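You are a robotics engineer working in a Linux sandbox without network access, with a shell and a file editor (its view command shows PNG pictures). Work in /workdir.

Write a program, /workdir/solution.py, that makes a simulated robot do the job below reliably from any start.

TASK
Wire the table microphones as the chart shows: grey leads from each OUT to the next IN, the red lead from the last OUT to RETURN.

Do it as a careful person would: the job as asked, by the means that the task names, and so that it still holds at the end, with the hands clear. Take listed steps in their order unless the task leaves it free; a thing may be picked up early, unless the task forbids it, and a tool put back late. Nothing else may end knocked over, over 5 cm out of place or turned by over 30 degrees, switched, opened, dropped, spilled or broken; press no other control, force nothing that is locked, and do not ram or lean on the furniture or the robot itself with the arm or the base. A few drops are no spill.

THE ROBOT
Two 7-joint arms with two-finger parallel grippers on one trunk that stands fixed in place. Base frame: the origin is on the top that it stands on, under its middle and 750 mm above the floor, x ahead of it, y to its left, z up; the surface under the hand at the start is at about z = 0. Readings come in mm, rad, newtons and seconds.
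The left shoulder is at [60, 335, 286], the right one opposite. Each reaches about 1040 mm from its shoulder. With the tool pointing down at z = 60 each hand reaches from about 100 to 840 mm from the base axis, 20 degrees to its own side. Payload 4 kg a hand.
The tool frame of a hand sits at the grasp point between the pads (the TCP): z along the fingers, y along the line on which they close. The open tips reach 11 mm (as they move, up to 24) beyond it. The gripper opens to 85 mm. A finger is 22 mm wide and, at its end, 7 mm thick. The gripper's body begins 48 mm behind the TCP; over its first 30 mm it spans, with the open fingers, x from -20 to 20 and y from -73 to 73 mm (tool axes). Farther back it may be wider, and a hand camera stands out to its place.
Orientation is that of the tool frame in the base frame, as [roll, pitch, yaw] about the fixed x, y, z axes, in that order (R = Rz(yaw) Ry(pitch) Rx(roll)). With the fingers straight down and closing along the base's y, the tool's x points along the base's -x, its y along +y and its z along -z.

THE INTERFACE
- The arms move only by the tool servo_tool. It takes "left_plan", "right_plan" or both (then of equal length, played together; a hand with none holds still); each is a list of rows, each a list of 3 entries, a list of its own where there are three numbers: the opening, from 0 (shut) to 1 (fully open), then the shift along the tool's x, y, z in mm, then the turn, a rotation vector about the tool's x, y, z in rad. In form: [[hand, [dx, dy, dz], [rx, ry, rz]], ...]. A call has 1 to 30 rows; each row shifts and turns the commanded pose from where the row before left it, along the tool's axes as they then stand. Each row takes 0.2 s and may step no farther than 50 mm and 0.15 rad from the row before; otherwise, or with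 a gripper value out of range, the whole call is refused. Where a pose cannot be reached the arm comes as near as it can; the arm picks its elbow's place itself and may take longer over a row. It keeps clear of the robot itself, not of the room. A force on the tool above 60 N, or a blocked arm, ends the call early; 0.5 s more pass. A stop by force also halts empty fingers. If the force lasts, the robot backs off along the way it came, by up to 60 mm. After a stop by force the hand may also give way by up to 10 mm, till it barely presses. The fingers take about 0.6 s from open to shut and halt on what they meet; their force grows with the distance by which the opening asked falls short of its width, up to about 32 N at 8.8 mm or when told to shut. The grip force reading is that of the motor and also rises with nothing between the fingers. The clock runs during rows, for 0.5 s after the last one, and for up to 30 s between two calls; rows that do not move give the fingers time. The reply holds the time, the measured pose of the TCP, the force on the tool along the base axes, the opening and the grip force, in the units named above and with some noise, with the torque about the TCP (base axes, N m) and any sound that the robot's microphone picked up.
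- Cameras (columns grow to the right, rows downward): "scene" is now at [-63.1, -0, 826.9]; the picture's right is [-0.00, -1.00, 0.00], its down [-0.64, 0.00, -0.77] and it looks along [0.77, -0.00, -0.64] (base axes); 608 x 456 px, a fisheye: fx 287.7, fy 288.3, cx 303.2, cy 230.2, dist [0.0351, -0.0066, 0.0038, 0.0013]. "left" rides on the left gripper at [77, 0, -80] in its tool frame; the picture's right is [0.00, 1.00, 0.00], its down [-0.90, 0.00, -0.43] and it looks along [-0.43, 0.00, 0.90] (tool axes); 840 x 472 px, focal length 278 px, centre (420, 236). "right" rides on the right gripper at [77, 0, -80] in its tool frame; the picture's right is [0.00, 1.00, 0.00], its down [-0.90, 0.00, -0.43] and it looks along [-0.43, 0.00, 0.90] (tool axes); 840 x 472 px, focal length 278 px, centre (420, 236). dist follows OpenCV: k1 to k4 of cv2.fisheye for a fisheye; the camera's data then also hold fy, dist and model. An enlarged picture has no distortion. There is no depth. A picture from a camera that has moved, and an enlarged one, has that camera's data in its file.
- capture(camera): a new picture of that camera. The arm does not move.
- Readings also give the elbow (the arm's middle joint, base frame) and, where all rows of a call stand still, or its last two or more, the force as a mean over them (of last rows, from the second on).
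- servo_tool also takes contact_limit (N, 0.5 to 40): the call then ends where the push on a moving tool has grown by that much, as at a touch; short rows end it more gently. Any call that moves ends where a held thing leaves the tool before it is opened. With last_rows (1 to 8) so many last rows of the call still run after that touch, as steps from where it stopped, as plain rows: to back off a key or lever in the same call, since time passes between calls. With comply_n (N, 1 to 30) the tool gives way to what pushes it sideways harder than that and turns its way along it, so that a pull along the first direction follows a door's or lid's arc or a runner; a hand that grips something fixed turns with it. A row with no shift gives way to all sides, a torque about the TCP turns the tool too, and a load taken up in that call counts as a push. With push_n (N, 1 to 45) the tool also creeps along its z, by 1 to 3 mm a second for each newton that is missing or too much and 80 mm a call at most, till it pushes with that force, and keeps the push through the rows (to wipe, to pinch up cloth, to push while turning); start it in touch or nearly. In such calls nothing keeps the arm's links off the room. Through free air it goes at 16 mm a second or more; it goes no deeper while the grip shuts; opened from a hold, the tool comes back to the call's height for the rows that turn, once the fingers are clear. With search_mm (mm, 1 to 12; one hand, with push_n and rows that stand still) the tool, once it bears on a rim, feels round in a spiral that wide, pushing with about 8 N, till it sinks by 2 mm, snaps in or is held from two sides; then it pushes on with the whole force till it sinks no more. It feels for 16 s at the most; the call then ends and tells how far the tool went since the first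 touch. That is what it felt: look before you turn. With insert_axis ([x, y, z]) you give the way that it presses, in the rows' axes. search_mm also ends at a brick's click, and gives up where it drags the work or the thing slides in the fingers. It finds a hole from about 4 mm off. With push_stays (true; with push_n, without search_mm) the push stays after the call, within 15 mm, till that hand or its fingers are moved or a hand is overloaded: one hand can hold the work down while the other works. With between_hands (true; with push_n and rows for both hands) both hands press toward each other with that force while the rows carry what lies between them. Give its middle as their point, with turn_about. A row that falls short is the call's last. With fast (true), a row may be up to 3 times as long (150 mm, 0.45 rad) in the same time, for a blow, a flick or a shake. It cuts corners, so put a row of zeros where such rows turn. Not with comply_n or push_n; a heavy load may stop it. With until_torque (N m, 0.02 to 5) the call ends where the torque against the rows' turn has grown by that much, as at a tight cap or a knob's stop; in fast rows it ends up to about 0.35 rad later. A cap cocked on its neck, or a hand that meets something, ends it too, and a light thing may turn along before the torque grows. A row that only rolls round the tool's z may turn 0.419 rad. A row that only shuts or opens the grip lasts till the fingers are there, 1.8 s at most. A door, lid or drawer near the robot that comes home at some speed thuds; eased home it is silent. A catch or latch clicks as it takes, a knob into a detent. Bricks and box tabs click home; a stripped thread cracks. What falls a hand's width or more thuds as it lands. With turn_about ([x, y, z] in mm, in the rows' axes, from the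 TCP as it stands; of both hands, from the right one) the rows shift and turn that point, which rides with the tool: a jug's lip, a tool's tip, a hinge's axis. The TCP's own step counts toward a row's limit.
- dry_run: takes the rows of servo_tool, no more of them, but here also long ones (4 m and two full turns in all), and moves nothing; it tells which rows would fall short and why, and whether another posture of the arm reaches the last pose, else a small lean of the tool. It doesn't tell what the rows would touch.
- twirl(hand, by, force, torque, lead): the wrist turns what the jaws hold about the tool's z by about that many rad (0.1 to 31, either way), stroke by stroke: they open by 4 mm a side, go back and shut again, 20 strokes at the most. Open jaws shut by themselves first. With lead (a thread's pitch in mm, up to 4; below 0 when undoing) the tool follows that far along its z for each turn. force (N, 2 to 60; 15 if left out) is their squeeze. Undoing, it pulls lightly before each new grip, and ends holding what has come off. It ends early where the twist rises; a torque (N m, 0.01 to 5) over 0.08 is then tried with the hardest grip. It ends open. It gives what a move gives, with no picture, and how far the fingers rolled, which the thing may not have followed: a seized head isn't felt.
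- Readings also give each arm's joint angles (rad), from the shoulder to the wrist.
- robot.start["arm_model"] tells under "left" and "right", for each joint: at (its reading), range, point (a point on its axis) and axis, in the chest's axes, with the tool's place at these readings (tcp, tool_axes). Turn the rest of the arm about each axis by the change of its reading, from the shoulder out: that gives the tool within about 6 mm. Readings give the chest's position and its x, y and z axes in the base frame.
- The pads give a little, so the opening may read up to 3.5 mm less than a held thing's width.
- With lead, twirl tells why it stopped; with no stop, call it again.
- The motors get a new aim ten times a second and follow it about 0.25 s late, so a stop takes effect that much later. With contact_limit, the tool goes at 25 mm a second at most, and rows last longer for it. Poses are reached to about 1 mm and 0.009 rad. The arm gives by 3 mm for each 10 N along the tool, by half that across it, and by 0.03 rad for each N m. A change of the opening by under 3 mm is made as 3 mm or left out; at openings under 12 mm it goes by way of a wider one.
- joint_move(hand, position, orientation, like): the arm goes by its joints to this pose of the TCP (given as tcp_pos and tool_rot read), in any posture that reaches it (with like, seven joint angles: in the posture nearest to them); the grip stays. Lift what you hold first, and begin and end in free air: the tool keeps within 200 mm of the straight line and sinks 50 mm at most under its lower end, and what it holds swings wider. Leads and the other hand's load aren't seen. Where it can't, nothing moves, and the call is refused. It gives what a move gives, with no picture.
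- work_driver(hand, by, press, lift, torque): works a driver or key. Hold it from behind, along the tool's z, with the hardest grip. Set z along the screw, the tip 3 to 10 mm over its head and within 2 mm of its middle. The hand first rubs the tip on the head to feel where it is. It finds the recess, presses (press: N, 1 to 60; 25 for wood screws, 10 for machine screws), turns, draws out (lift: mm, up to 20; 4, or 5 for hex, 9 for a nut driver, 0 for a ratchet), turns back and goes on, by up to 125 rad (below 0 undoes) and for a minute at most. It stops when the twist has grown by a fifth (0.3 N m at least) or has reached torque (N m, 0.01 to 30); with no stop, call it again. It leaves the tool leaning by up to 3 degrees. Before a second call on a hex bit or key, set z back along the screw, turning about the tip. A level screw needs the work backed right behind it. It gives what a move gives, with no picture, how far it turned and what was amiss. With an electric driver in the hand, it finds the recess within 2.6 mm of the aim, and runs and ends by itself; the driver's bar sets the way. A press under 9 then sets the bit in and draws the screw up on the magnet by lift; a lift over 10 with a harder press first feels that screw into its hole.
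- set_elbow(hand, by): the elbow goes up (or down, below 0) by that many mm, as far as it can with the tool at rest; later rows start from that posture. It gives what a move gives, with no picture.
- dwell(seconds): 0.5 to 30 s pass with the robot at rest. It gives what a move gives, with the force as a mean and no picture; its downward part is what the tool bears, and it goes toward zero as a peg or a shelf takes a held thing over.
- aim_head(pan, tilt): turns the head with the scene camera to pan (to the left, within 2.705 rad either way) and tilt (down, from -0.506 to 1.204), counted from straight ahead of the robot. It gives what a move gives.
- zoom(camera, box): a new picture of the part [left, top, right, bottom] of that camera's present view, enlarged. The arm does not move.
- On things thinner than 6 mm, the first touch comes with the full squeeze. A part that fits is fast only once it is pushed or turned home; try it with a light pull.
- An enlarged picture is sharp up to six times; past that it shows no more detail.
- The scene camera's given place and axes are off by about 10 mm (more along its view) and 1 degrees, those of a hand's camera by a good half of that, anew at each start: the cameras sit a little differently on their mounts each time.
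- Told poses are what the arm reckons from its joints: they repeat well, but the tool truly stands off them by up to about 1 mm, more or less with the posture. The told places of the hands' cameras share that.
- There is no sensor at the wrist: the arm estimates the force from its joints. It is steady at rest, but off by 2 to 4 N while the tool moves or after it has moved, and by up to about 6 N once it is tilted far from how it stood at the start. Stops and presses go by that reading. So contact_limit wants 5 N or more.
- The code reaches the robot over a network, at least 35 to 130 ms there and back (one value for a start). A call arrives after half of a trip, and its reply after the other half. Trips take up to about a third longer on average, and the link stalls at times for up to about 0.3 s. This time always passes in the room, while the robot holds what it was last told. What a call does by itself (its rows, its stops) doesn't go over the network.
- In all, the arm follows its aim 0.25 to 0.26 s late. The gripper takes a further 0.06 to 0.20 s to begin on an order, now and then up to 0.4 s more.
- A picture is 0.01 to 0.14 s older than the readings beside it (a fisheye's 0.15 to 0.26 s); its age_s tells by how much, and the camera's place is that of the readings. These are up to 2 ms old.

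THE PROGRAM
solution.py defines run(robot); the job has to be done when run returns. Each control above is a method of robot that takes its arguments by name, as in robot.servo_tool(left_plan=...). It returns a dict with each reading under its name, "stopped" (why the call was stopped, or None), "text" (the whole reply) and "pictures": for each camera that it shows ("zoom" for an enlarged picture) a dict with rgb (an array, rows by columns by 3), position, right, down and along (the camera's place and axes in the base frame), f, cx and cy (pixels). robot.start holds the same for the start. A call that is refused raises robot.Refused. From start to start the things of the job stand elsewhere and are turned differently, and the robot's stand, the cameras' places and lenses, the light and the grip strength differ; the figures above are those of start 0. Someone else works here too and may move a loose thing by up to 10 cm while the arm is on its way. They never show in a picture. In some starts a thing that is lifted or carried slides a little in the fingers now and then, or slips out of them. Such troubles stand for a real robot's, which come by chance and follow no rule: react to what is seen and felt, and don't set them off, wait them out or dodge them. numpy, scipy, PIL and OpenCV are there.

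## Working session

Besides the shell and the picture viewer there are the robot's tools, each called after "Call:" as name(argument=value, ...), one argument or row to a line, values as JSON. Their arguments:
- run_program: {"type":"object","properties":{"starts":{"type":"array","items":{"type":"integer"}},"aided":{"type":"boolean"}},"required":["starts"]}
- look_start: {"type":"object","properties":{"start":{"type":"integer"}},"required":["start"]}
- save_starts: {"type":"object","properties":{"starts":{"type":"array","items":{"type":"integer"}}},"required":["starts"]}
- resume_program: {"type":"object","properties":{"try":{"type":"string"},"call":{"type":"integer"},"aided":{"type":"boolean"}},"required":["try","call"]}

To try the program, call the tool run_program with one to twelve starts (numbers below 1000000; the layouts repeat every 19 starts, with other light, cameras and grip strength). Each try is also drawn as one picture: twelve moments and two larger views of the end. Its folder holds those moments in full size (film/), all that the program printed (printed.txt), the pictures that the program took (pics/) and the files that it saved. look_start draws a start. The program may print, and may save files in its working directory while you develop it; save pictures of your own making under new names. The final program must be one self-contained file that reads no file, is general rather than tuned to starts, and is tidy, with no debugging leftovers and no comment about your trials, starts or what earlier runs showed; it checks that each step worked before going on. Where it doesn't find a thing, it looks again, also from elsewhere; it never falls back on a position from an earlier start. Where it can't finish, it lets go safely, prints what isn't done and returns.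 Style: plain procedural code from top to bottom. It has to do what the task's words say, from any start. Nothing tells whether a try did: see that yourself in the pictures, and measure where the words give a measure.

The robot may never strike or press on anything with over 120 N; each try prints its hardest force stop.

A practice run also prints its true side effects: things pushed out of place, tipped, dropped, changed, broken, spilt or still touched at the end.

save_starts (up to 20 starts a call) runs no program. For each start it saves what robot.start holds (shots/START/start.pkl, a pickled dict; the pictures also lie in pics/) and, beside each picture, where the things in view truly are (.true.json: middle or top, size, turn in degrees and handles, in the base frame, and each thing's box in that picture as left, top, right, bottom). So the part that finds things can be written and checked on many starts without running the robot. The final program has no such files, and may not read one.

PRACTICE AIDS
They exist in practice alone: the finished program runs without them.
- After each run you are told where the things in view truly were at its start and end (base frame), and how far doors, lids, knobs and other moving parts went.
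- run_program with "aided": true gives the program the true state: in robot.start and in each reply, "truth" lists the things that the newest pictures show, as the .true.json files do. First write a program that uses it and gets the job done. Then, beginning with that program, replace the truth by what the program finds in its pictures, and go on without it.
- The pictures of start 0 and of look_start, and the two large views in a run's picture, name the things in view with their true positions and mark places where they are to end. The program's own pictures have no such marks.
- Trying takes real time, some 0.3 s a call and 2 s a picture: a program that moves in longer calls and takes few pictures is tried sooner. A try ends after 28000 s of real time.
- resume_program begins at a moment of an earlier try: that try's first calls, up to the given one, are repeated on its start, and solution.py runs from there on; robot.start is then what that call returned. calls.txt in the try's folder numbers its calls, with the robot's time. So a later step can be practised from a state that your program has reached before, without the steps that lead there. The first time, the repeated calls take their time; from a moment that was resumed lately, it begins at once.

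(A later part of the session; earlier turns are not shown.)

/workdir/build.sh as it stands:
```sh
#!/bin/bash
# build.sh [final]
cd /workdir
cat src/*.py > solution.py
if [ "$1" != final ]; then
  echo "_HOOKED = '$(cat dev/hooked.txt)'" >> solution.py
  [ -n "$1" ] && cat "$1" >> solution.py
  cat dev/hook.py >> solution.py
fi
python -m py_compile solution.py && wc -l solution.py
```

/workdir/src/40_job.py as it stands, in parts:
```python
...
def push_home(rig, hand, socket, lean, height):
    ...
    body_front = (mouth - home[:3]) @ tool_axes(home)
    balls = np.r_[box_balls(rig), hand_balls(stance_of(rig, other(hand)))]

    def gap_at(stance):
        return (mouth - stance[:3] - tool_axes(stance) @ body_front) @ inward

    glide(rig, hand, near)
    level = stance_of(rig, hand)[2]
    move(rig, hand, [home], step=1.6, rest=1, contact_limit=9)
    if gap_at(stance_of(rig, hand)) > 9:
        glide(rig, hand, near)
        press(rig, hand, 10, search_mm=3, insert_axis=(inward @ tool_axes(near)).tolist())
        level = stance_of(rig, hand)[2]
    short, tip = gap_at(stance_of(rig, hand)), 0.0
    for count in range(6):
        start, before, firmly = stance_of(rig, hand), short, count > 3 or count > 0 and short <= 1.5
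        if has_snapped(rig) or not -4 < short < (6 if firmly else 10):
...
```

Call:
run_program(
  starts=[116,125,129,131,135,150,114,115,117,118,112,74],
)

```text
start 116: the program ran to its end; ended at 547 s after 314 calls; force stops 0; side effects: none; picture: runs/044_start116/film.png
truly, at the start (base frame, mm): short grey lead middle [227.0, 162.0, 3.0]; grey plug middle [278.0, 235.0, 7.0], turned -65.0 degrees; grey plug middle [316.0, 153.0, 7.0], turned -65.0 degrees; short grey lead middle [233.0, 18.0, 3.0]; grey plug middle [314.0, 56.0, 7.0], turned -95.0 degrees; grey plug middle [306.0, -34.0, 7.0], turned -95.0 degrees; short grey lead middle [173.0, -191.0, 3.0]; grey plug middle [254.0, -155.0, 7.0], turned -97.0 degrees; grey plug middle [244.0, -245.0, 7.0], turned -96.0 degrees; long red lead middle [328.0, -108.0, 4.0]; red plug middle [359.0, 211.0, 7.0], turned -85.0 degrees; red plug middle [418.0, -417.0, 7.0], turned -85.0 degrees; control unit middle [488.0, 225.0, 39.0], turned -80.0 degrees; green table microphone middle [488.0, -147.0, 126.0], turned -90.0 degrees; yellow table microphone middle [477.0, 24.0, 126.0], turned -95.0 degrees; wiring chart middle [683.0, -54.0, 133.0], turned -92.0 degrees
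truly, at the end (base frame, mm): short grey lead middle [327.0, 124.0, 19.0]; grey plug middle [420.0, 173.0, 30.0], turned -80.0 degrees; grey plug middle [387.0, 66.0, 30.0], turned -95.0 degrees; short grey lead middle [312.0, -58.0, 20.0]; grey plug middle [381.0, 0.0, 30.0], turned -95.0 degrees; grey plug middle [395.0, -116.0, 30.0], turned -89.0 degrees; short grey lead middle [320.0, -239.0, 20.0]; grey plug middle [397.0, -182.0, 30.0], turned -89.0 degrees; grey plug middle [397.0, -293.0, 30.0], turned -88.0 degrees; long red lead middle [327.0, -79.0, 11.0]; red plug middle [406.0, 252.0, 30.0], turned -80.0 degrees; red plug middle [400.0, -359.0, 30.0], turned -88.0 degrees; blue table microphone middle [492.0, -323.0, 126.0], turned -88.0 degrees; control unit middle [488.0, 226.0, 39.0], turned -80.0 degrees; green table microphone middle [490.0, -147.0, 126.0], turned -89.0 degrees; grooved post middle [430.0, 515.0, 114.0], turned 90.0 degrees
MIC 1 OUT - another lead lies over the plug
All eight plugs are in.
real 727 cpu 61

start 125: the program ran to its end; ended at 497 s after 286 calls; force stops 0; side effects: none; picture: runs/044_start125/film.png
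truly, at the start (base frame, mm): short grey lead middle [217.0, 106.0, 4.0]; grey plug middle [279.0, 166.0, 7.0], turned -82.0 degrees; grey plug middle [309.0, 56.0, 7.0], turned -97.0 degrees; short grey lead middle [247.0, -37.0, 5.0]; grey plug middle [324.0, 10.0, 7.0], turned -89.0 degrees; grey plug middle [325.0, -84.0, 7.0], turned -91.0 degrees; short grey lead middle [237.0, -161.0, 6.0]; grey plug middle [324.0, -132.0, 7.0], turned -99.0 degrees; grey plug middle [303.0, -218.0, 7.0], turned -99.0 degrees; long red lead middle [265.0, 30.0, 2.0]; red plug middle [416.0, 332.0, 7.0], turned -95.0 degrees; red plug middle [363.0, -295.0, 7.0], turned -95.0 degrees; control unit middle [462.0, 221.0, 39.0], turned -90.0 degrees; green table microphone middle [483.0, -122.0, 126.0], turned -94.0 degrees; yellow table microphone middle [496.0, 30.0, 126.0], turned -90.0 degrees; blue table microphone middle [492.0, -297.0, 126.0], turned -93.0 degrees
truly, at the end (base frame, mm): short grey lead middle [318.0, 120.0, 21.0]; grey plug middle [386.0, 181.0, 30.0], turned -89.0 degrees; grey plug middle [403.0, 64.0, 30.0], turned -91.0 degrees; short grey lead middle [321.0, -39.0, 21.0]; grey plug middle [403.0, -2.0, 30.0], turned -90.0 degrees; grey plug middle [393.0, -84.0, 30.0], turned -94.0 degrees; short grey lead middle [320.0, -206.0, 21.0]; grey plug middle [388.0, -149.0, 30.0], turned -94.0 degrees; grey plug middle [403.0, -264.0, 30.0], turned -92.0 degrees; long red lead middle [273.0, -17.0, 8.0]; red plug middle [385.0, 261.0, 30.0], turned -90.0 degrees; red plug middle [402.0, -330.0, 30.0], turned -92.0 degrees; blue table microphone middle [497.0, -299.0, 126.0], turned -91.0 degrees; control unit middle [462.0, 221.0, 39.0], turned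 -90.0 degrees; grooved post middle [430.0, 515.0, 114.0], turned 90.0 degrees; green table microphone middle [485.0, -122.0, 126.0], turned -94.0 degrees
All eight plugs are in.
real 661 cpu 54

start 129: the program ran to its end; ended at 587 s after 319 calls; force stops 0; side effects: none; picture: runs/044_start129/film.png
truly, at the start (base frame, mm): short grey lead middle [272.0, 95.0, 3.0]; grey plug middle [346.0, 127.0, 7.0], turned -86.0 degrees; grey plug middle [353.0, 37.0, 7.0], turned -88.0 degrees; short grey lead middle [188.0, 3.0, 3.0]; grey plug middle [274.0, 31.0, 7.0], turned -102.0 degrees; grey plug middle [252.0, -60.0, 7.0], turned -104.0 degrees; short grey lead middle [232.0, -207.0, 5.0]; grey plug middle [305.0, -178.0, 7.0], turned -103.0 degrees; grey plug middle [311.0, -255.0, 7.0], turned -94.0 degrees; long red lead middle [234.0, -93.0, 3.0]; red plug middle [346.0, 224.0, 7.0], turned -88.0 degrees; red plug middle [360.0, -406.0, 7.0], turned -91.0 degrees; control unit middle [471.0, 204.0, 39.0], turned -99.0 degrees; yellow table microphone middle [493.0, 32.0, 126.0], turned -91.0 degrees; black knob middle [410.0, 375.0, 13.0], turned 90.0 degrees; green table microphone middle [478.0, -146.0, 126.0], turned -96.0 degrees
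truly, at the end (base frame, mm): short grey lead middle [321.0, 140.0, 20.0]; grey plug middle [389.0, 177.0, 30.0], turned -99.0 degrees; grey plug middle [401.0, 65.0, 30.0], turned -91.0 degrees; short grey lead middle [321.0, -50.0, 16.0]; grey plug middle [400.0, -1.0, 30.0], turned -91.0 degrees; grey plug middle [392.0, -112.0, 30.0], turned -92.0 degrees; short grey lead middle [315.0, -235.0, 21.0]; grey plug middle [393.0, -179.0, 30.0], turned -90.0 degrees; grey plug middle [390.0, -287.0, 30.0], turned -86.0 degrees; long red lead middle [289.0, -68.0, 8.0]; red plug middle [402.0, 256.0, 30.0], turned -99.0 degrees; red plug middle [397.0, -353.0, 30.0], turned -85.0 degrees; blue table microphone middle [487.0, -311.0, 126.0], turned -84.0 degrees; control unit middle [471.0, 204.0, 39.0], turned -99.0 degrees; green table microphone middle [487.0, -146.0, 126.0], turned -90.0 degrees; grooved post middle [430.0, 515.0, 114.0], turned 90.0 degrees
MIC 2 IN - the plug did not snap in
All eight plugs are in.
real 802 cpu 55

start 131: the program ran to its end; ended at 545 s after 308 calls; force stops 0; side effects: none; picture: runs/044_start131/film.png
truly, at the start (base frame, mm): short grey lead middle [257.0, 156.0, 3.0]; grey plug middle [340.0, 188.0, 7.0], turned -99.0 degrees; grey plug middle [326.0, 99.0, 7.0], turned -99.0 degrees; short grey lead middle [244.0, -58.0, 3.0]; grey plug middle [297.0, 15.0, 7.0], turned -66.0 degrees; grey plug middle [333.0, -68.0, 7.0], turned -66.0 degrees; short grey lead middle [199.0, -204.0, 3.0]; grey plug middle [264.0, -142.0, 7.0], turned -77.0 degrees; grey plug middle [284.0, -230.0, 7.0], turned -77.0 degrees; long red lead middle [181.0, -66.0, 2.0]; red plug middle [317.0, 243.0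, 7.0], turned -93.0 degrees; red plug middle [288.0, -386.0, 7.0], turned -93.0 degrees; control unit middle [455.0, 223.0, 39.0], turned -88.0 degrees; yellow table microphone middle [484.0, 22.0, 126.0], turned -92.0 degrees; green table microphone middle [488.0, -147.0, 126.0], turned -90.0 degrees; blue table microphone middle [473.0, -297.0, 126.0], turned -87.0 degrees
truly, at the end (base frame, mm): short grey lead middle [311.0, 115.0, 20.0]; grey plug middle [380.0, 180.0, 30.0], turned -88.0 degrees; grey plug middle [392.0, 56.0, 30.0], turned -91.0 degrees; short grey lead middle [320.0, -69.0, 21.0]; grey plug middle [392.0, -10.0, 30.0], turned -90.0 degrees; grey plug middle [400.0, -122.0, 30.0], turned -86.0 degrees; short grey lead middle [314.0, -226.0, 20.0]; grey plug middle [404.0, -187.0, 30.0], turned -88.0 degrees; grey plug middle [378.0, -269.0, 30.0], turned -87.0 degrees; long red lead middle [228.0, -51.0, 7.0]; red plug middle [377.0, 260.0, 30.0], turned -88.0 degrees; red plug middle [381.0, -334.0, 30.0], turned -88.0 degrees; blue table microphone middle [474.0, -297.0, 126.0], turned -87.0 degrees; control unit middle [455.0, 223.0, 39.0], turned -88.0 degrees; green table microphone middle [497.0, -148.0, 126.0], turned -86.0 degrees; grooved post middle [430.0, 515.0, 114.0], turned 90.0 degrees
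All eight plugs are in.
real 700 cpu 56

start 135: the program ran to its end; ended at 595 s after 335 calls; force stops 0; side effects: none; picture: runs/044_start135/film.png
truly, at the start (base frame, mm): short grey lead middle [227.0, 162.0, 3.0]; grey plug middle [278.0, 235.0, 7.0], turned -65.0 degrees; grey plug middle [316.0, 153.0, 7.0], turned -65.0 degrees; short grey lead middle [233.0, 18.0, 3.0]; grey plug middle [314.0, 56.0, 7.0], turned -95.0 degrees; grey plug middle [306.0, -34.0, 7.0], turned -95.0 degrees; short grey lead middle [172.0, -191.0, 3.0]; grey plug middle [254.0, -156.0, 7.0], turned -97.0 degrees; grey plug middle [244.0, -245.0, 7.0], turned -97.0 degrees; long red lead middle [328.0, -108.0, 4.0]; red plug middle [360.0, 210.0, 7.0], turned -85.0 degrees; red plug middle [418.0, -417.0, 7.0], turned -85.0 degrees; control unit middle [488.0, 225.0, 39.0], turned -80.0 degrees; green table microphone middle [488.0, -147.0, 126.0], turned -90.0 degrees; yellow table microphone middle [477.0, 24.0, 126.0], turned -95.0 degrees; blue table microphone middle [488.0, -322.0, 126.0], turned -89.0 degrees
truly, at the end (base frame, mm): short grey lead middle [327.0, 123.0, 20.0]; grey plug middle [420.0, 173.0, 30.0], turned -80.0 degrees; grey plug middle [387.0, 65.0, 30.0], turned -95.0 degrees; short grey lead middle [313.0, -60.0, 21.0]; grey plug middle [381.0, 0.0, 30.0], turned -94.0 degrees; grey plug middle [397.0, -118.0, 30.0], turned -88.0 degrees; short grey lead middle [323.0, -239.0, 20.0]; grey plug middle [400.0, -184.0, 30.0], turned -88.0 degrees; grey plug middle [401.0, -290.0, 30.0], turned -90.0 degrees; long red lead middle [327.0, -78.0, 11.0]; red plug middle [406.0, 251.0, 30.0], turned -80.0 degrees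; red plug middle [401.0, -356.0, 30.0], turned -90.0 degrees; blue table microphone middle [495.0, -323.0, 126.0], turned -90.0 degrees; control unit middle [489.0, 225.0, 39.0], turned -80.0 degrees; green table microphone middle [492.0, -147.0, 126.0], turned -87.0 degrees; grooved post middle [430.0, 515.0, 114.0], turned 90.0 degrees
MIC 3 IN - the holding hand did not meet the top of the box
MIC 1 OUT - another lead lies over the plug
All eight plugs are in.
real 761 cpu 72

start 150: the program ran to its end; ended at 550 s after 328 calls; force stops 0; side effects: none; picture: runs/044_start150/film.png
truly, at the start (base frame, mm): short grey lead middle [257.0, 156.0, 3.0]; grey plug middle [340.0, 188.0, 7.0], turned -99.0 degrees; grey plug middle [326.0, 99.0, 7.0], turned -99.0 degrees; short grey lead middle [244.0, -58.0, 3.0]; grey plug middle [297.0, 15.0, 7.0], turned -66.0 degrees; grey plug middle [333.0, -68.0, 7.0], turned -66.0 degrees; short grey lead middle [199.0, -204.0, 3.0]; grey plug middle [264.0, -142.0, 7.0], turned -77.0 degrees; grey plug middle [284.0, -230.0, 7.0], turned -77.0 degrees; long red lead middle [181.0, -66.0, 2.0]; red plug middle [317.0, 243.0, 7.0], turned -93.0 degrees; red plug middle [288.0, -386.0, 7.0], turned -93.0 degrees; control unit middle [455.0, 223.0, 39.0], turned -88.0 degrees; yellow table microphone middle [484.0, 22.0, 126.0], turned -92.0 degrees; green table microphone middle [488.0, -147.0, 126.0], turned -90.0 degrees; blue table microphone middle [473.0, -297.0, 126.0], turned -87.0 degrees
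truly, at the end (base frame, mm): short grey lead middle [310.0, 116.0, 21.0]; grey plug middle [380.0, 180.0, 30.0], turned -87.0 degrees; grey plug middle [392.0, 57.0, 30.0], turned -91.0 degrees; short grey lead middle [319.0, -68.0, 22.0]; grey plug middle [391.0, -9.0, 30.0], turned -90.0 degrees; grey plug middle [399.0, -122.0, 30.0], turned -86.0 degrees; short grey lead middle [323.0, -227.0, 20.0]; grey plug middle [404.0, -187.0, 30.0], turned -88.0 degrees; grey plug middle [395.0, -268.0, 30.0], turned -90.0 degrees; long red lead middle [230.0, -48.0, 7.0]; red plug middle [377.0, 260.0, 30.0], turned -88.0 degrees; red plug middle [392.0, -333.0, 30.0], turned -93.0 degrees; control unit middle [455.0, 223.0, 39.0], turned -88.0 degrees; blue table microphone middle [488.0, -305.0, 126.0], turned -93.0 degrees; grooved post middle [430.0, 515.0, 114.0], turned 90.0 degrees; green table microphone middle [496.0, -148.0, 126.0], turned -86.0 degrees
MIC 3 IN - the left hand did not get through
All eight plugs are in.
real 710 cpu 61

start 114: the program ran to its end; ended at 431 s after 268 calls; force stops 0; side effects: none; picture: runs/044_start114/film.png
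truly, at the start (base frame, mm): short grey lead middle [541.0, 98.0, 3.0]; grey plug middle [591.0, 24.0, 7.0], turned -176.0 degrees; grey plug middle [501.0, 18.0, 7.0], turned -176.0 degrees; short grey lead middle [387.0, 139.0, 3.0]; grey plug middle [466.0, 96.0, 7.0], turned -149.0 degrees; grey plug middle [389.0, 49.0, 7.0], turned -149.0 degrees; short grey lead middle [200.0, 137.0, 3.0]; grey plug middle [243.0, 61.0, 7.0], turned -178.0 degrees; grey plug middle [153.0, 58.0, 7.0], turned -178.0 degrees; long red lead middle [459.0, 207.0, 2.0]; red plug middle [754.0, 43.0, 7.0], turned 172.0 degrees; red plug middle [130.0, 131.0, 7.0], turned 172.0 degrees; green table microphone middle [296.0, -133.0, 126.0], turned 179.0 degrees; wiring chart middle [376.0, -333.0, 133.0], turned 179.0 degrees; yellow table microphone middle [467.0, -134.0, 126.0], turned 172.0 degrees; blue table microphone middle [138.0, -127.0, 126.0], turned 173.0 degrees
truly, at the end (base frame, mm): short grey lead middle [570.0, 13.0, 20.0]; grey plug middle [619.0, -81.0, 30.0], turned -170.0 degrees; grey plug middle [512.0, -45.0, 30.0], turned 173.0 degrees; short grey lead middle [391.0, 37.0, 20.0]; grey plug middle [447.0, -37.0, 30.0], turned 173.0 degrees; grey plug middle [329.0, -40.0, 30.0], turned -180.0 degrees; short grey lead middle [233.0, 38.0, 19.0]; grey plug middle [264.0, -40.0, 30.0], turned 179.0 degrees; grey plug middle [182.0, -37.0, 30.0], turned 174.0 degrees; long red lead middle [428.0, 110.0, 7.0]; red plug middle [698.0, -67.0, 30.0], turned -170.0 degrees; red plug middle [117.0, -29.0, 30.0], turned 173.0 degrees; wiring chart middle [376.0, -333.0, 133.0], turned 179.0 degrees; yellow table microphone middle [467.0, -134.0, 126.0],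 turned 173.0 degrees; green table microphone middle [296.0, -134.0, 126.0], turned -180.0 degrees
All eight plugs are in.
real 634 cpu 56

start 115: the program ran to its end; ended at 451 s after 268 calls; force stops 0; side effects: none; picture: runs/044_start115/film.png
truly, at the start (base frame, mm): short grey lead middle [585.0, 112.0, 3.0]; grey plug middle [607.0, 26.0, 7.0], turned 164.0 degrees; grey plug middle [520.0, 50.0, 7.0], turned 164.0 degrees; short grey lead middle [409.0, 91.0, 3.0]; grey plug middle [451.0, 12.0, 7.0], turned 178.0 degrees; grey plug middle [361.0, 15.0, 7.0], turned 178.0 degrees; short grey lead middle [173.0, 113.0, 3.0]; grey plug middle [242.0, 56.0, 7.0], turned -159.0 degrees; grey plug middle [158.0, 25.0, 7.0], turned -159.0 degrees; long red lead middle [442.0, 249.0, 2.0]; red plug middle [766.0, 155.0, 7.0], turned -175.0 degrees; red plug middle [138.0, 102.0, 7.0], turned -175.0 degrees; yellow table microphone middle [480.0, -149.0, 126.0], turned -179.0 degrees; wiring chart middle [397.0, -339.0, 133.0], turned -180.0 degrees; green table microphone middle [307.0, -144.0, 126.0], turned -179.0 degrees; control unit middle [678.0, -145.0, 39.0], turned -165.0 degrees
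truly, at the end (base frame, mm): short grey lead middle [560.0, 8.0, 20.0]; grey plug middle [620.0, -81.0, 30.0], turned -165.0 degrees; grey plug middle [509.0, -55.0, 30.0], turned -179.0 degrees; short grey lead middle [390.0, 23.0, 20.0]; grey plug middle [443.0, -58.0, 30.0], turned -177.0 degrees; grey plug middle [338.0, -49.0, 30.0], turned -178.0 degrees; short grey lead middle [228.0, 23.0, 19.0]; grey plug middle [271.0, -51.0, 30.0], turned -178.0 degrees; grey plug middle [182.0, -57.0, 30.0], turned 174.0 degrees; long red lead middle [412.0, 110.0, 7.0]; red plug middle [697.0, -60.0, 30.0], turned -165.0 degrees; red plug middle [116.0, -50.0, 30.0], turned 174.0 degrees; wiring chart middle [397.0, -339.0, 133.0], turned -180.0 degrees; yellow table microphone middle [480.0, -151.0, 126.0], turned -177.0 degrees; green table microphone middle [307.0, -144.0, 126.0], turned -178.0 degrees
All eight plugs are in.
real 703 cpu 53

start 117: the program ran to its end; ended at 410 s after 263 calls; force stops 0; side effects: none; picture: runs/044_start117/film.png
truly, at the start (base frame, mm): short grey lead middle [646.0, 109.0, 3.0]; grey plug middle [638.0, 20.0, 7.0], turned 145.0 degrees; grey plug middle [565.0, 73.0, 7.0], turned 145.0 degrees; short grey lead middle [405.0, 99.0, 3.0]; grey plug middle [416.0, 10.0, 7.0], turned 157.0 degrees; grey plug middle [333.0, 46.0, 7.0], turned 157.0 degrees; short grey lead middle [198.0, 156.0, 3.0]; grey plug middle [275.0, 111.0, 7.0], turned -151.0 degrees; grey plug middle [197.0, 67.0, 7.0], turned -151.0 degrees; long red lead middle [417.0, 196.0, 2.0]; red plug middle [703.0, 16.0, 7.0], turned 169.0 degrees; red plug middle [85.0, 138.0, 7.0], turned 169.0 degrees; yellow table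 microphone middle [489.0, -139.0, 126.0], turned -175.0 degrees; green table microphone middle [303.0, -138.0, 126.0], turned 177.0 degrees; wiring chart middle [410.0, -331.0, 133.0], turned -179.0 degrees; control unit middle [664.0, -130.0, 39.0], turned -180.0 degrees
truly, at the end (base frame, mm): short grey lead middle [568.0, 29.0, 21.0]; grey plug middle [624.0, -53.0, 30.0], turned -179.0 degrees; grey plug middle [514.0, -42.0, 30.0], turned -175.0 degrees; short grey lead middle [391.0, 29.0, 20.0]; grey plug middle [448.0, -48.0, 30.0], turned -175.0 degrees; grey plug middle [339.0, -48.0, 30.0], turned -180.0 degrees; short grey lead middle [227.0, 31.0, 21.0]; grey plug middle [274.0, -47.0, 30.0], turned 177.0 degrees; grey plug middle [174.0, -44.0, 30.0], turned 177.0 degrees; long red lead middle [415.0, 110.0, 7.0]; red plug middle [704.0, -53.0, 30.0], turned -180.0 degrees; red plug middle [109.0, -41.0, 30.0], turned 175.0 degrees; wiring chart middle [410.0, -331.0, 133.0], turned -179.0 degrees; yellow table microphone middle [490.0, -139.0, 126.0], turned -175.0 degrees; green table microphone middle [306.0, -142.0, 126.0], turned -180.0 degrees
All eight plugs are in.
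real 641 cpu 55

start 118: the program ran to its end; ended at 503 s after 340 calls; force stops 0; side effects: none; picture: runs/044_start118/film.png
truly, at the start (base frame, mm): short grey lead middle [573.0, 80.0, 3.0]; grey plug middle [632.0, 13.0, 7.0], turned -169.0 degrees; grey plug middle [544.0, -4.0, 7.0], turned -169.0 degrees; short grey lead middle [460.0, 127.0, 3.0]; grey plug middle [466.0, 38.0, 7.0], turned 153.0 degrees; grey plug middle [385.0, 78.0, 7.0], turned 153.0 degrees; short grey lead middle [243.0, 161.0, 4.0]; grey plug middle [311.0, 102.0, 7.0], turned -160.0 degrees; grey plug middle [226.0, 73.0, 7.0], turned -161.0 degrees; long red lead middle [419.0, 162.0, 3.0]; red plug middle [737.0, 47.0, 7.0], turned -179.0 degrees; red plug middle [107.0, 34.0, 7.0], turned -179.0 degrees; yellow table microphone middle [469.0, -147.0, 126.0], turned 178.0 degrees; green table microphone middle [289.0, -144.0, 126.0], turned 174.0 degrees; wiring chart middle [400.0, -335.0, 133.0], turned 180.0 degrees; control unit middle [656.0, -122.0, 39.0], turned -178.0 degrees
truly, at the end (base frame, mm): short grey lead middle [559.0, 26.0, 19.0]; grey plug middle [613.0, -47.0, 30.0], turned -178.0 degrees; grey plug middle [507.0, -54.0, 30.0], turned 178.0 degrees; short grey lead middle [386.0, 23.0, 21.0]; grey plug middle [440.0, -52.0, 30.0], turned 178.0 degrees; grey plug middle [327.0, -54.0, 30.0], turned 178.0 degrees; short grey lead middle [220.0, 22.0, 16.0]; grey plug middle [261.0, -51.0, 30.0], turned 177.0 degrees; grey plug middle [168.0, -57.0, 30.0], turned 175.0 degrees; long red lead middle [421.0, 80.0, 9.0]; red plug middle [693.0, -44.0, 30.0], turned -178.0 degrees; red plug middle [103.0, -51.0, 30.0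], turned 172.0 degrees; wiring chart middle [400.0, -335.0, 133.0], turned 180.0 degrees; yellow table microphone middle [470.0, -147.0, 126.0], turned 178.0 degrees; green table microphone middle [290.0, -147.0, 126.0], turned 178.0 degrees
All eight plugs are in.
real 772 cpu 68

start 112: the program ran to its end; ended at 612 s after 361 calls; force stops 0; side effects: none; picture: runs/044_start112/film.png
truly, at the start (base frame, mm): short grey lead middle [257.0, 156.0, 3.0]; grey plug middle [340.0, 188.0, 7.0], turned -99.0 degrees; grey plug middle [326.0, 99.0, 7.0], turned -99.0 degrees; short grey lead middle [244.0, -58.0, 3.0]; grey plug middle [297.0, 15.0, 7.0], turned -66.0 degrees; grey plug middle [333.0, -68.0, 7.0], turned -66.0 degrees; short grey lead middle [199.0, -203.0, 3.0]; grey plug middle [264.0, -142.0, 7.0], turned -77.0 degrees; grey plug middle [284.0, -230.0, 7.0], turned -77.0 degrees; long red lead middle [181.0, -66.0, 2.0]; red plug middle [317.0, 243.0, 7.0], turned -93.0 degrees; red plug middle [288.0, -386.0, 7.0], turned -93.0 degrees; control unit middle [455.0, 223.0, 39.0], turned -88.0 degrees; green table microphone middle [488.0, -147.0, 126.0], turned -90.0 degrees; yellow table microphone middle [484.0, 23.0, 126.0], turned -92.0 degrees; blue table microphone middle [474.0, -297.0, 126.0], turned -87.0 degrees
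truly, at the end (base frame, mm): short grey lead middle [310.0, 117.0, 21.0]; grey plug middle [380.0, 180.0, 30.0], turned -87.0 degrees; grey plug middle [391.0, 58.0, 30.0], turned -92.0 degrees; short grey lead middle [317.0, -64.0, 21.0]; grey plug middle [389.0, -7.0, 30.0], turned -92.0 degrees; grey plug middle [396.0, -118.0, 30.0], turned -88.0 degrees; short grey lead middle [320.0, -224.0, 20.0]; grey plug middle [399.0, -184.0, 30.0], turned -89.0 degrees; grey plug middle [395.0, -267.0, 30.0], turned -92.0 degrees; long red lead middle [232.0, -50.0, 7.0]; red plug middle [377.0, 260.0, 30.0], turned -87.0 degrees; red plug middle [395.0, -333.0, 30.0], turned -90.0 degrees; blue table microphone middle [489.0, -301.0, 126.0], turned -90.0 degrees; control unit middle [455.0, 223.0, 39.0], turned -88.0 degrees; green table microphone middle [492.0, -147.0, 126.0], turned -88.0 degrees; grooved post middle [430.0, 515.0, 114.0], turned 90.0 degrees
MIC 3 IN - the plug did not snap in
All eight plugs are in.
real 788 cpu 60

start 74: the program ran to its end; ended at 569 s after 326 calls; force stops 0; side effects: none; picture: runs/044_start74/film.png
truly, at the start (base frame, mm): short grey lead middle [257.0, 156.0, 3.0]; grey plug middle [340.0, 188.0, 7.0], turned -99.0 degrees; grey plug middle [326.0, 99.0, 7.0], turned -99.0 degrees; short grey lead middle [244.0, -58.0, 3.0]; grey plug middle [297.0, 15.0, 7.0], turned -66.0 degrees; grey plug middle [333.0, -68.0, 7.0], turned -66.0 degrees; short grey lead middle [199.0, -203.0, 3.0]; grey plug middle [264.0, -142.0, 7.0], turned -77.0 degrees; grey plug middle [284.0, -230.0, 7.0], turned -77.0 degrees; long red lead middle [181.0, -66.0, 2.0]; red plug middle [317.0, 243.0,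 7.0], turned -93.0 degrees; red plug middle [288.0, -386.0, 7.0], turned -93.0 degrees; green table microphone middle [488.0, -147.0, 126.0], turned -90.0 degrees; control unit middle [455.0, 223.0, 39.0], turned -88.0 degrees; yellow table microphone middle [484.0, 23.0, 126.0], turned -92.0 degrees; blue table microphone middle [474.0, -297.0, 126.0], turned -87.0 degrees
truly, at the end (base frame, mm): short grey lead middle [312.0, 115.0, 21.0]; grey plug middle [380.0, 180.0, 30.0], turned -87.0 degrees; grey plug middle [395.0, 55.0, 30.0], turned -91.0 degrees; short grey lead middle [318.0, -63.0, 21.0]; grey plug middle [394.0, -10.0, 30.0], turned -91.0 degrees; grey plug middle [395.0, -116.0, 30.0], turned -89.0 degrees; short grey lead middle [313.0, -224.0, 21.0]; grey plug middle [396.0, -182.0, 30.0], turned -89.0 degrees; grey plug middle [383.0, -268.0, 30.0], turned -87.0 degrees; long red lead middle [228.0, -49.0, 7.0]; red plug middle [377.0, 260.0, 30.0], turned -88.0 degrees; red plug middle [384.0, -333.0, 30.0], turned -89.0 degrees; blue table microphone middle [478.0, -299.0, 126.0], turned -89.0 degrees; control unit middle [455.0, 223.0, 39.0], turned -88.0 degrees; green table microphone middle [490.0, -147.0, 126.0], turned -89.0 degrees; grooved post middle [430.0, 515.0, 114.0], turned 90.0 degrees
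MIC 3 IN - the left hand did not get through
All eight plugs are in.
real 723 cpu 60
```

```bash
cd /workdir && python dev/ps2.py $(cd runs; ls -d 044_*) > /tmp/ps.txt; awk '/^==/{r=$2} /\| p.*\| .*\| |S[0-9]/{print r, $0}' /tmp/ps.txt | sed -E 's/ F-?[0-9]+//g; s/044_start//' | cut -c1-230 | head -50; grep -c snap /tmp/ps.txt; grep -h "did not get through\|did not meet the top" -B1 runs/044_*/log.txt | cut -c1-330 | head -12
```

```text
112 L (3,IN) 0.25 2.29 | p5,-1.0,0.4 | S14,0.9,0.9 <it sank and bears again, or is held from> | p17,1.4,1.0 | P27,2.0,1.1 X
112 L (3,IN) 0.25 1.59 | p6,-0.6,-0.5 | S14,0.6,0.7 <it sank and bears again, or is held from> | p15,-0.1,1.0 | p13,0.1,-1.7 | p15,-0.0,1.3 | p13,0.1,-1.8 | P24,-3.3,0.7 snap 
112 L (C,RETURN) 0 1.3 | p6,-0.0,-0.8 | S15,0.9,-0.3 <it sank and bears again, or is held from> | p19,1.2,-0.1 snap 
115 L (C,OUT) 0.25 1.99 | p11,-0.8,-1.5 | p14,-0.6,-1.0 | p15,-0.3,1.8 | p15,-0.6,-1.1 | p13,-0.4,-2.0 | P19,-0.1,-0.6 snap 
115 L (1,IN) 0.25 1.69 | p5,0.1,-0.2 | S16,-3.5,3.0 | p19,-3.4,1.3 snap 
115 L (1,OUT) 0.25 1.79 | p4,0.2,-0.2 | S14,-2.0,2.2 <it sank and bears again, or is held from> | p15,-1.9,1.9 | p16,-2.0,2.8 | p19,-1.9,0.3 snap 
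118 L (3,IN) 0.25 1.39 | p6,-0.1,0.4 | S13,1.6,1.7 <it sank and bears again, or is held from> | p18,0.6,0.5 snap 
118 L (3,OUT) 0.25 2.29 | p4,-0.4,-0.9 | S14,-3.6,6.5 <it sank and bears again, or is held from> | p14,-3.7,6.6 | p12,-3.5,3.7 | p15,-3.5,5.5 | p13,-3.7,3.1 | P29,-9.3,-1.1 snap 
129 L (2,IN) 0.25 2.79 | p10,0.6,0.9 | p18,-3.2,1.2 | P20,-7.1,1.6 X
129 L (2,IN) 0.25 5.79 | p4,0.3,-0.2 | S13,0.4,2.3 | p18,-3.2,2.1 snap 
74 L (3,IN) 0.25 1.79 | p6,-0.0,-0.1 | S15,0.7,0.5 <it sank and bears again, or is held from> | p24,1.4,0.6 snap 
96
    #29 R 10 contact_limit=6 [490.8 -281.1 106.1] F [-2 0 1] w [0] el [297 -159 589] q [0.65 2.53]   right hand out of reach, approached as far as the arm can: row 4 (row 4: the arm would meet the other arm; short by 3.0 mm and 0.0 rad)
  < hold_down MISS the holding hand did not meet the top of the box
< serve MISS the holding hand did not meet the top of the box
--
  #33 L 5 [329.2 -301 75.7] F [-2 -2 -1] w [25.9] el [231 -7 470] q [1.12 1.53]   left hand out of reach, approached as far as the arm can: row 1 (row 1: the arm would meet the other arm; short by 44.0 mm and 0.07 rad)
< serve MISS the left hand did not get through
--
  #33 L 5 [330.2 -304.5 78.3] F [-0 -1 -2] w [25.5] el [223 -9 474] q [1.14 1.57]   left hand out of reach, approached as far as the arm can: row 1 (row 1: the arm would meet the other arm; short by 44.0 mm and 0.07 rad)
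< serve MISS the left hand did not get through
```

```bash
cd /workdir && cp src/40_job.py /tmp/40_job.044 && cp src/30_move.py /tmp/30_move.044 && sed -i 's/move(rig, hand, \[home\], step=1.6, rest=1, contact_limit=9)/move(rig, hand, [home], step=1.6, rest=1, contact_limit=12)/' src/40_job.py && grep -n "\[home\]" src/40_job.py && ./build.sh
```

```text
384:    move(rig, hand, [home], step=1.6, rest=1, contact_limit=12)
1493 solution.py
```

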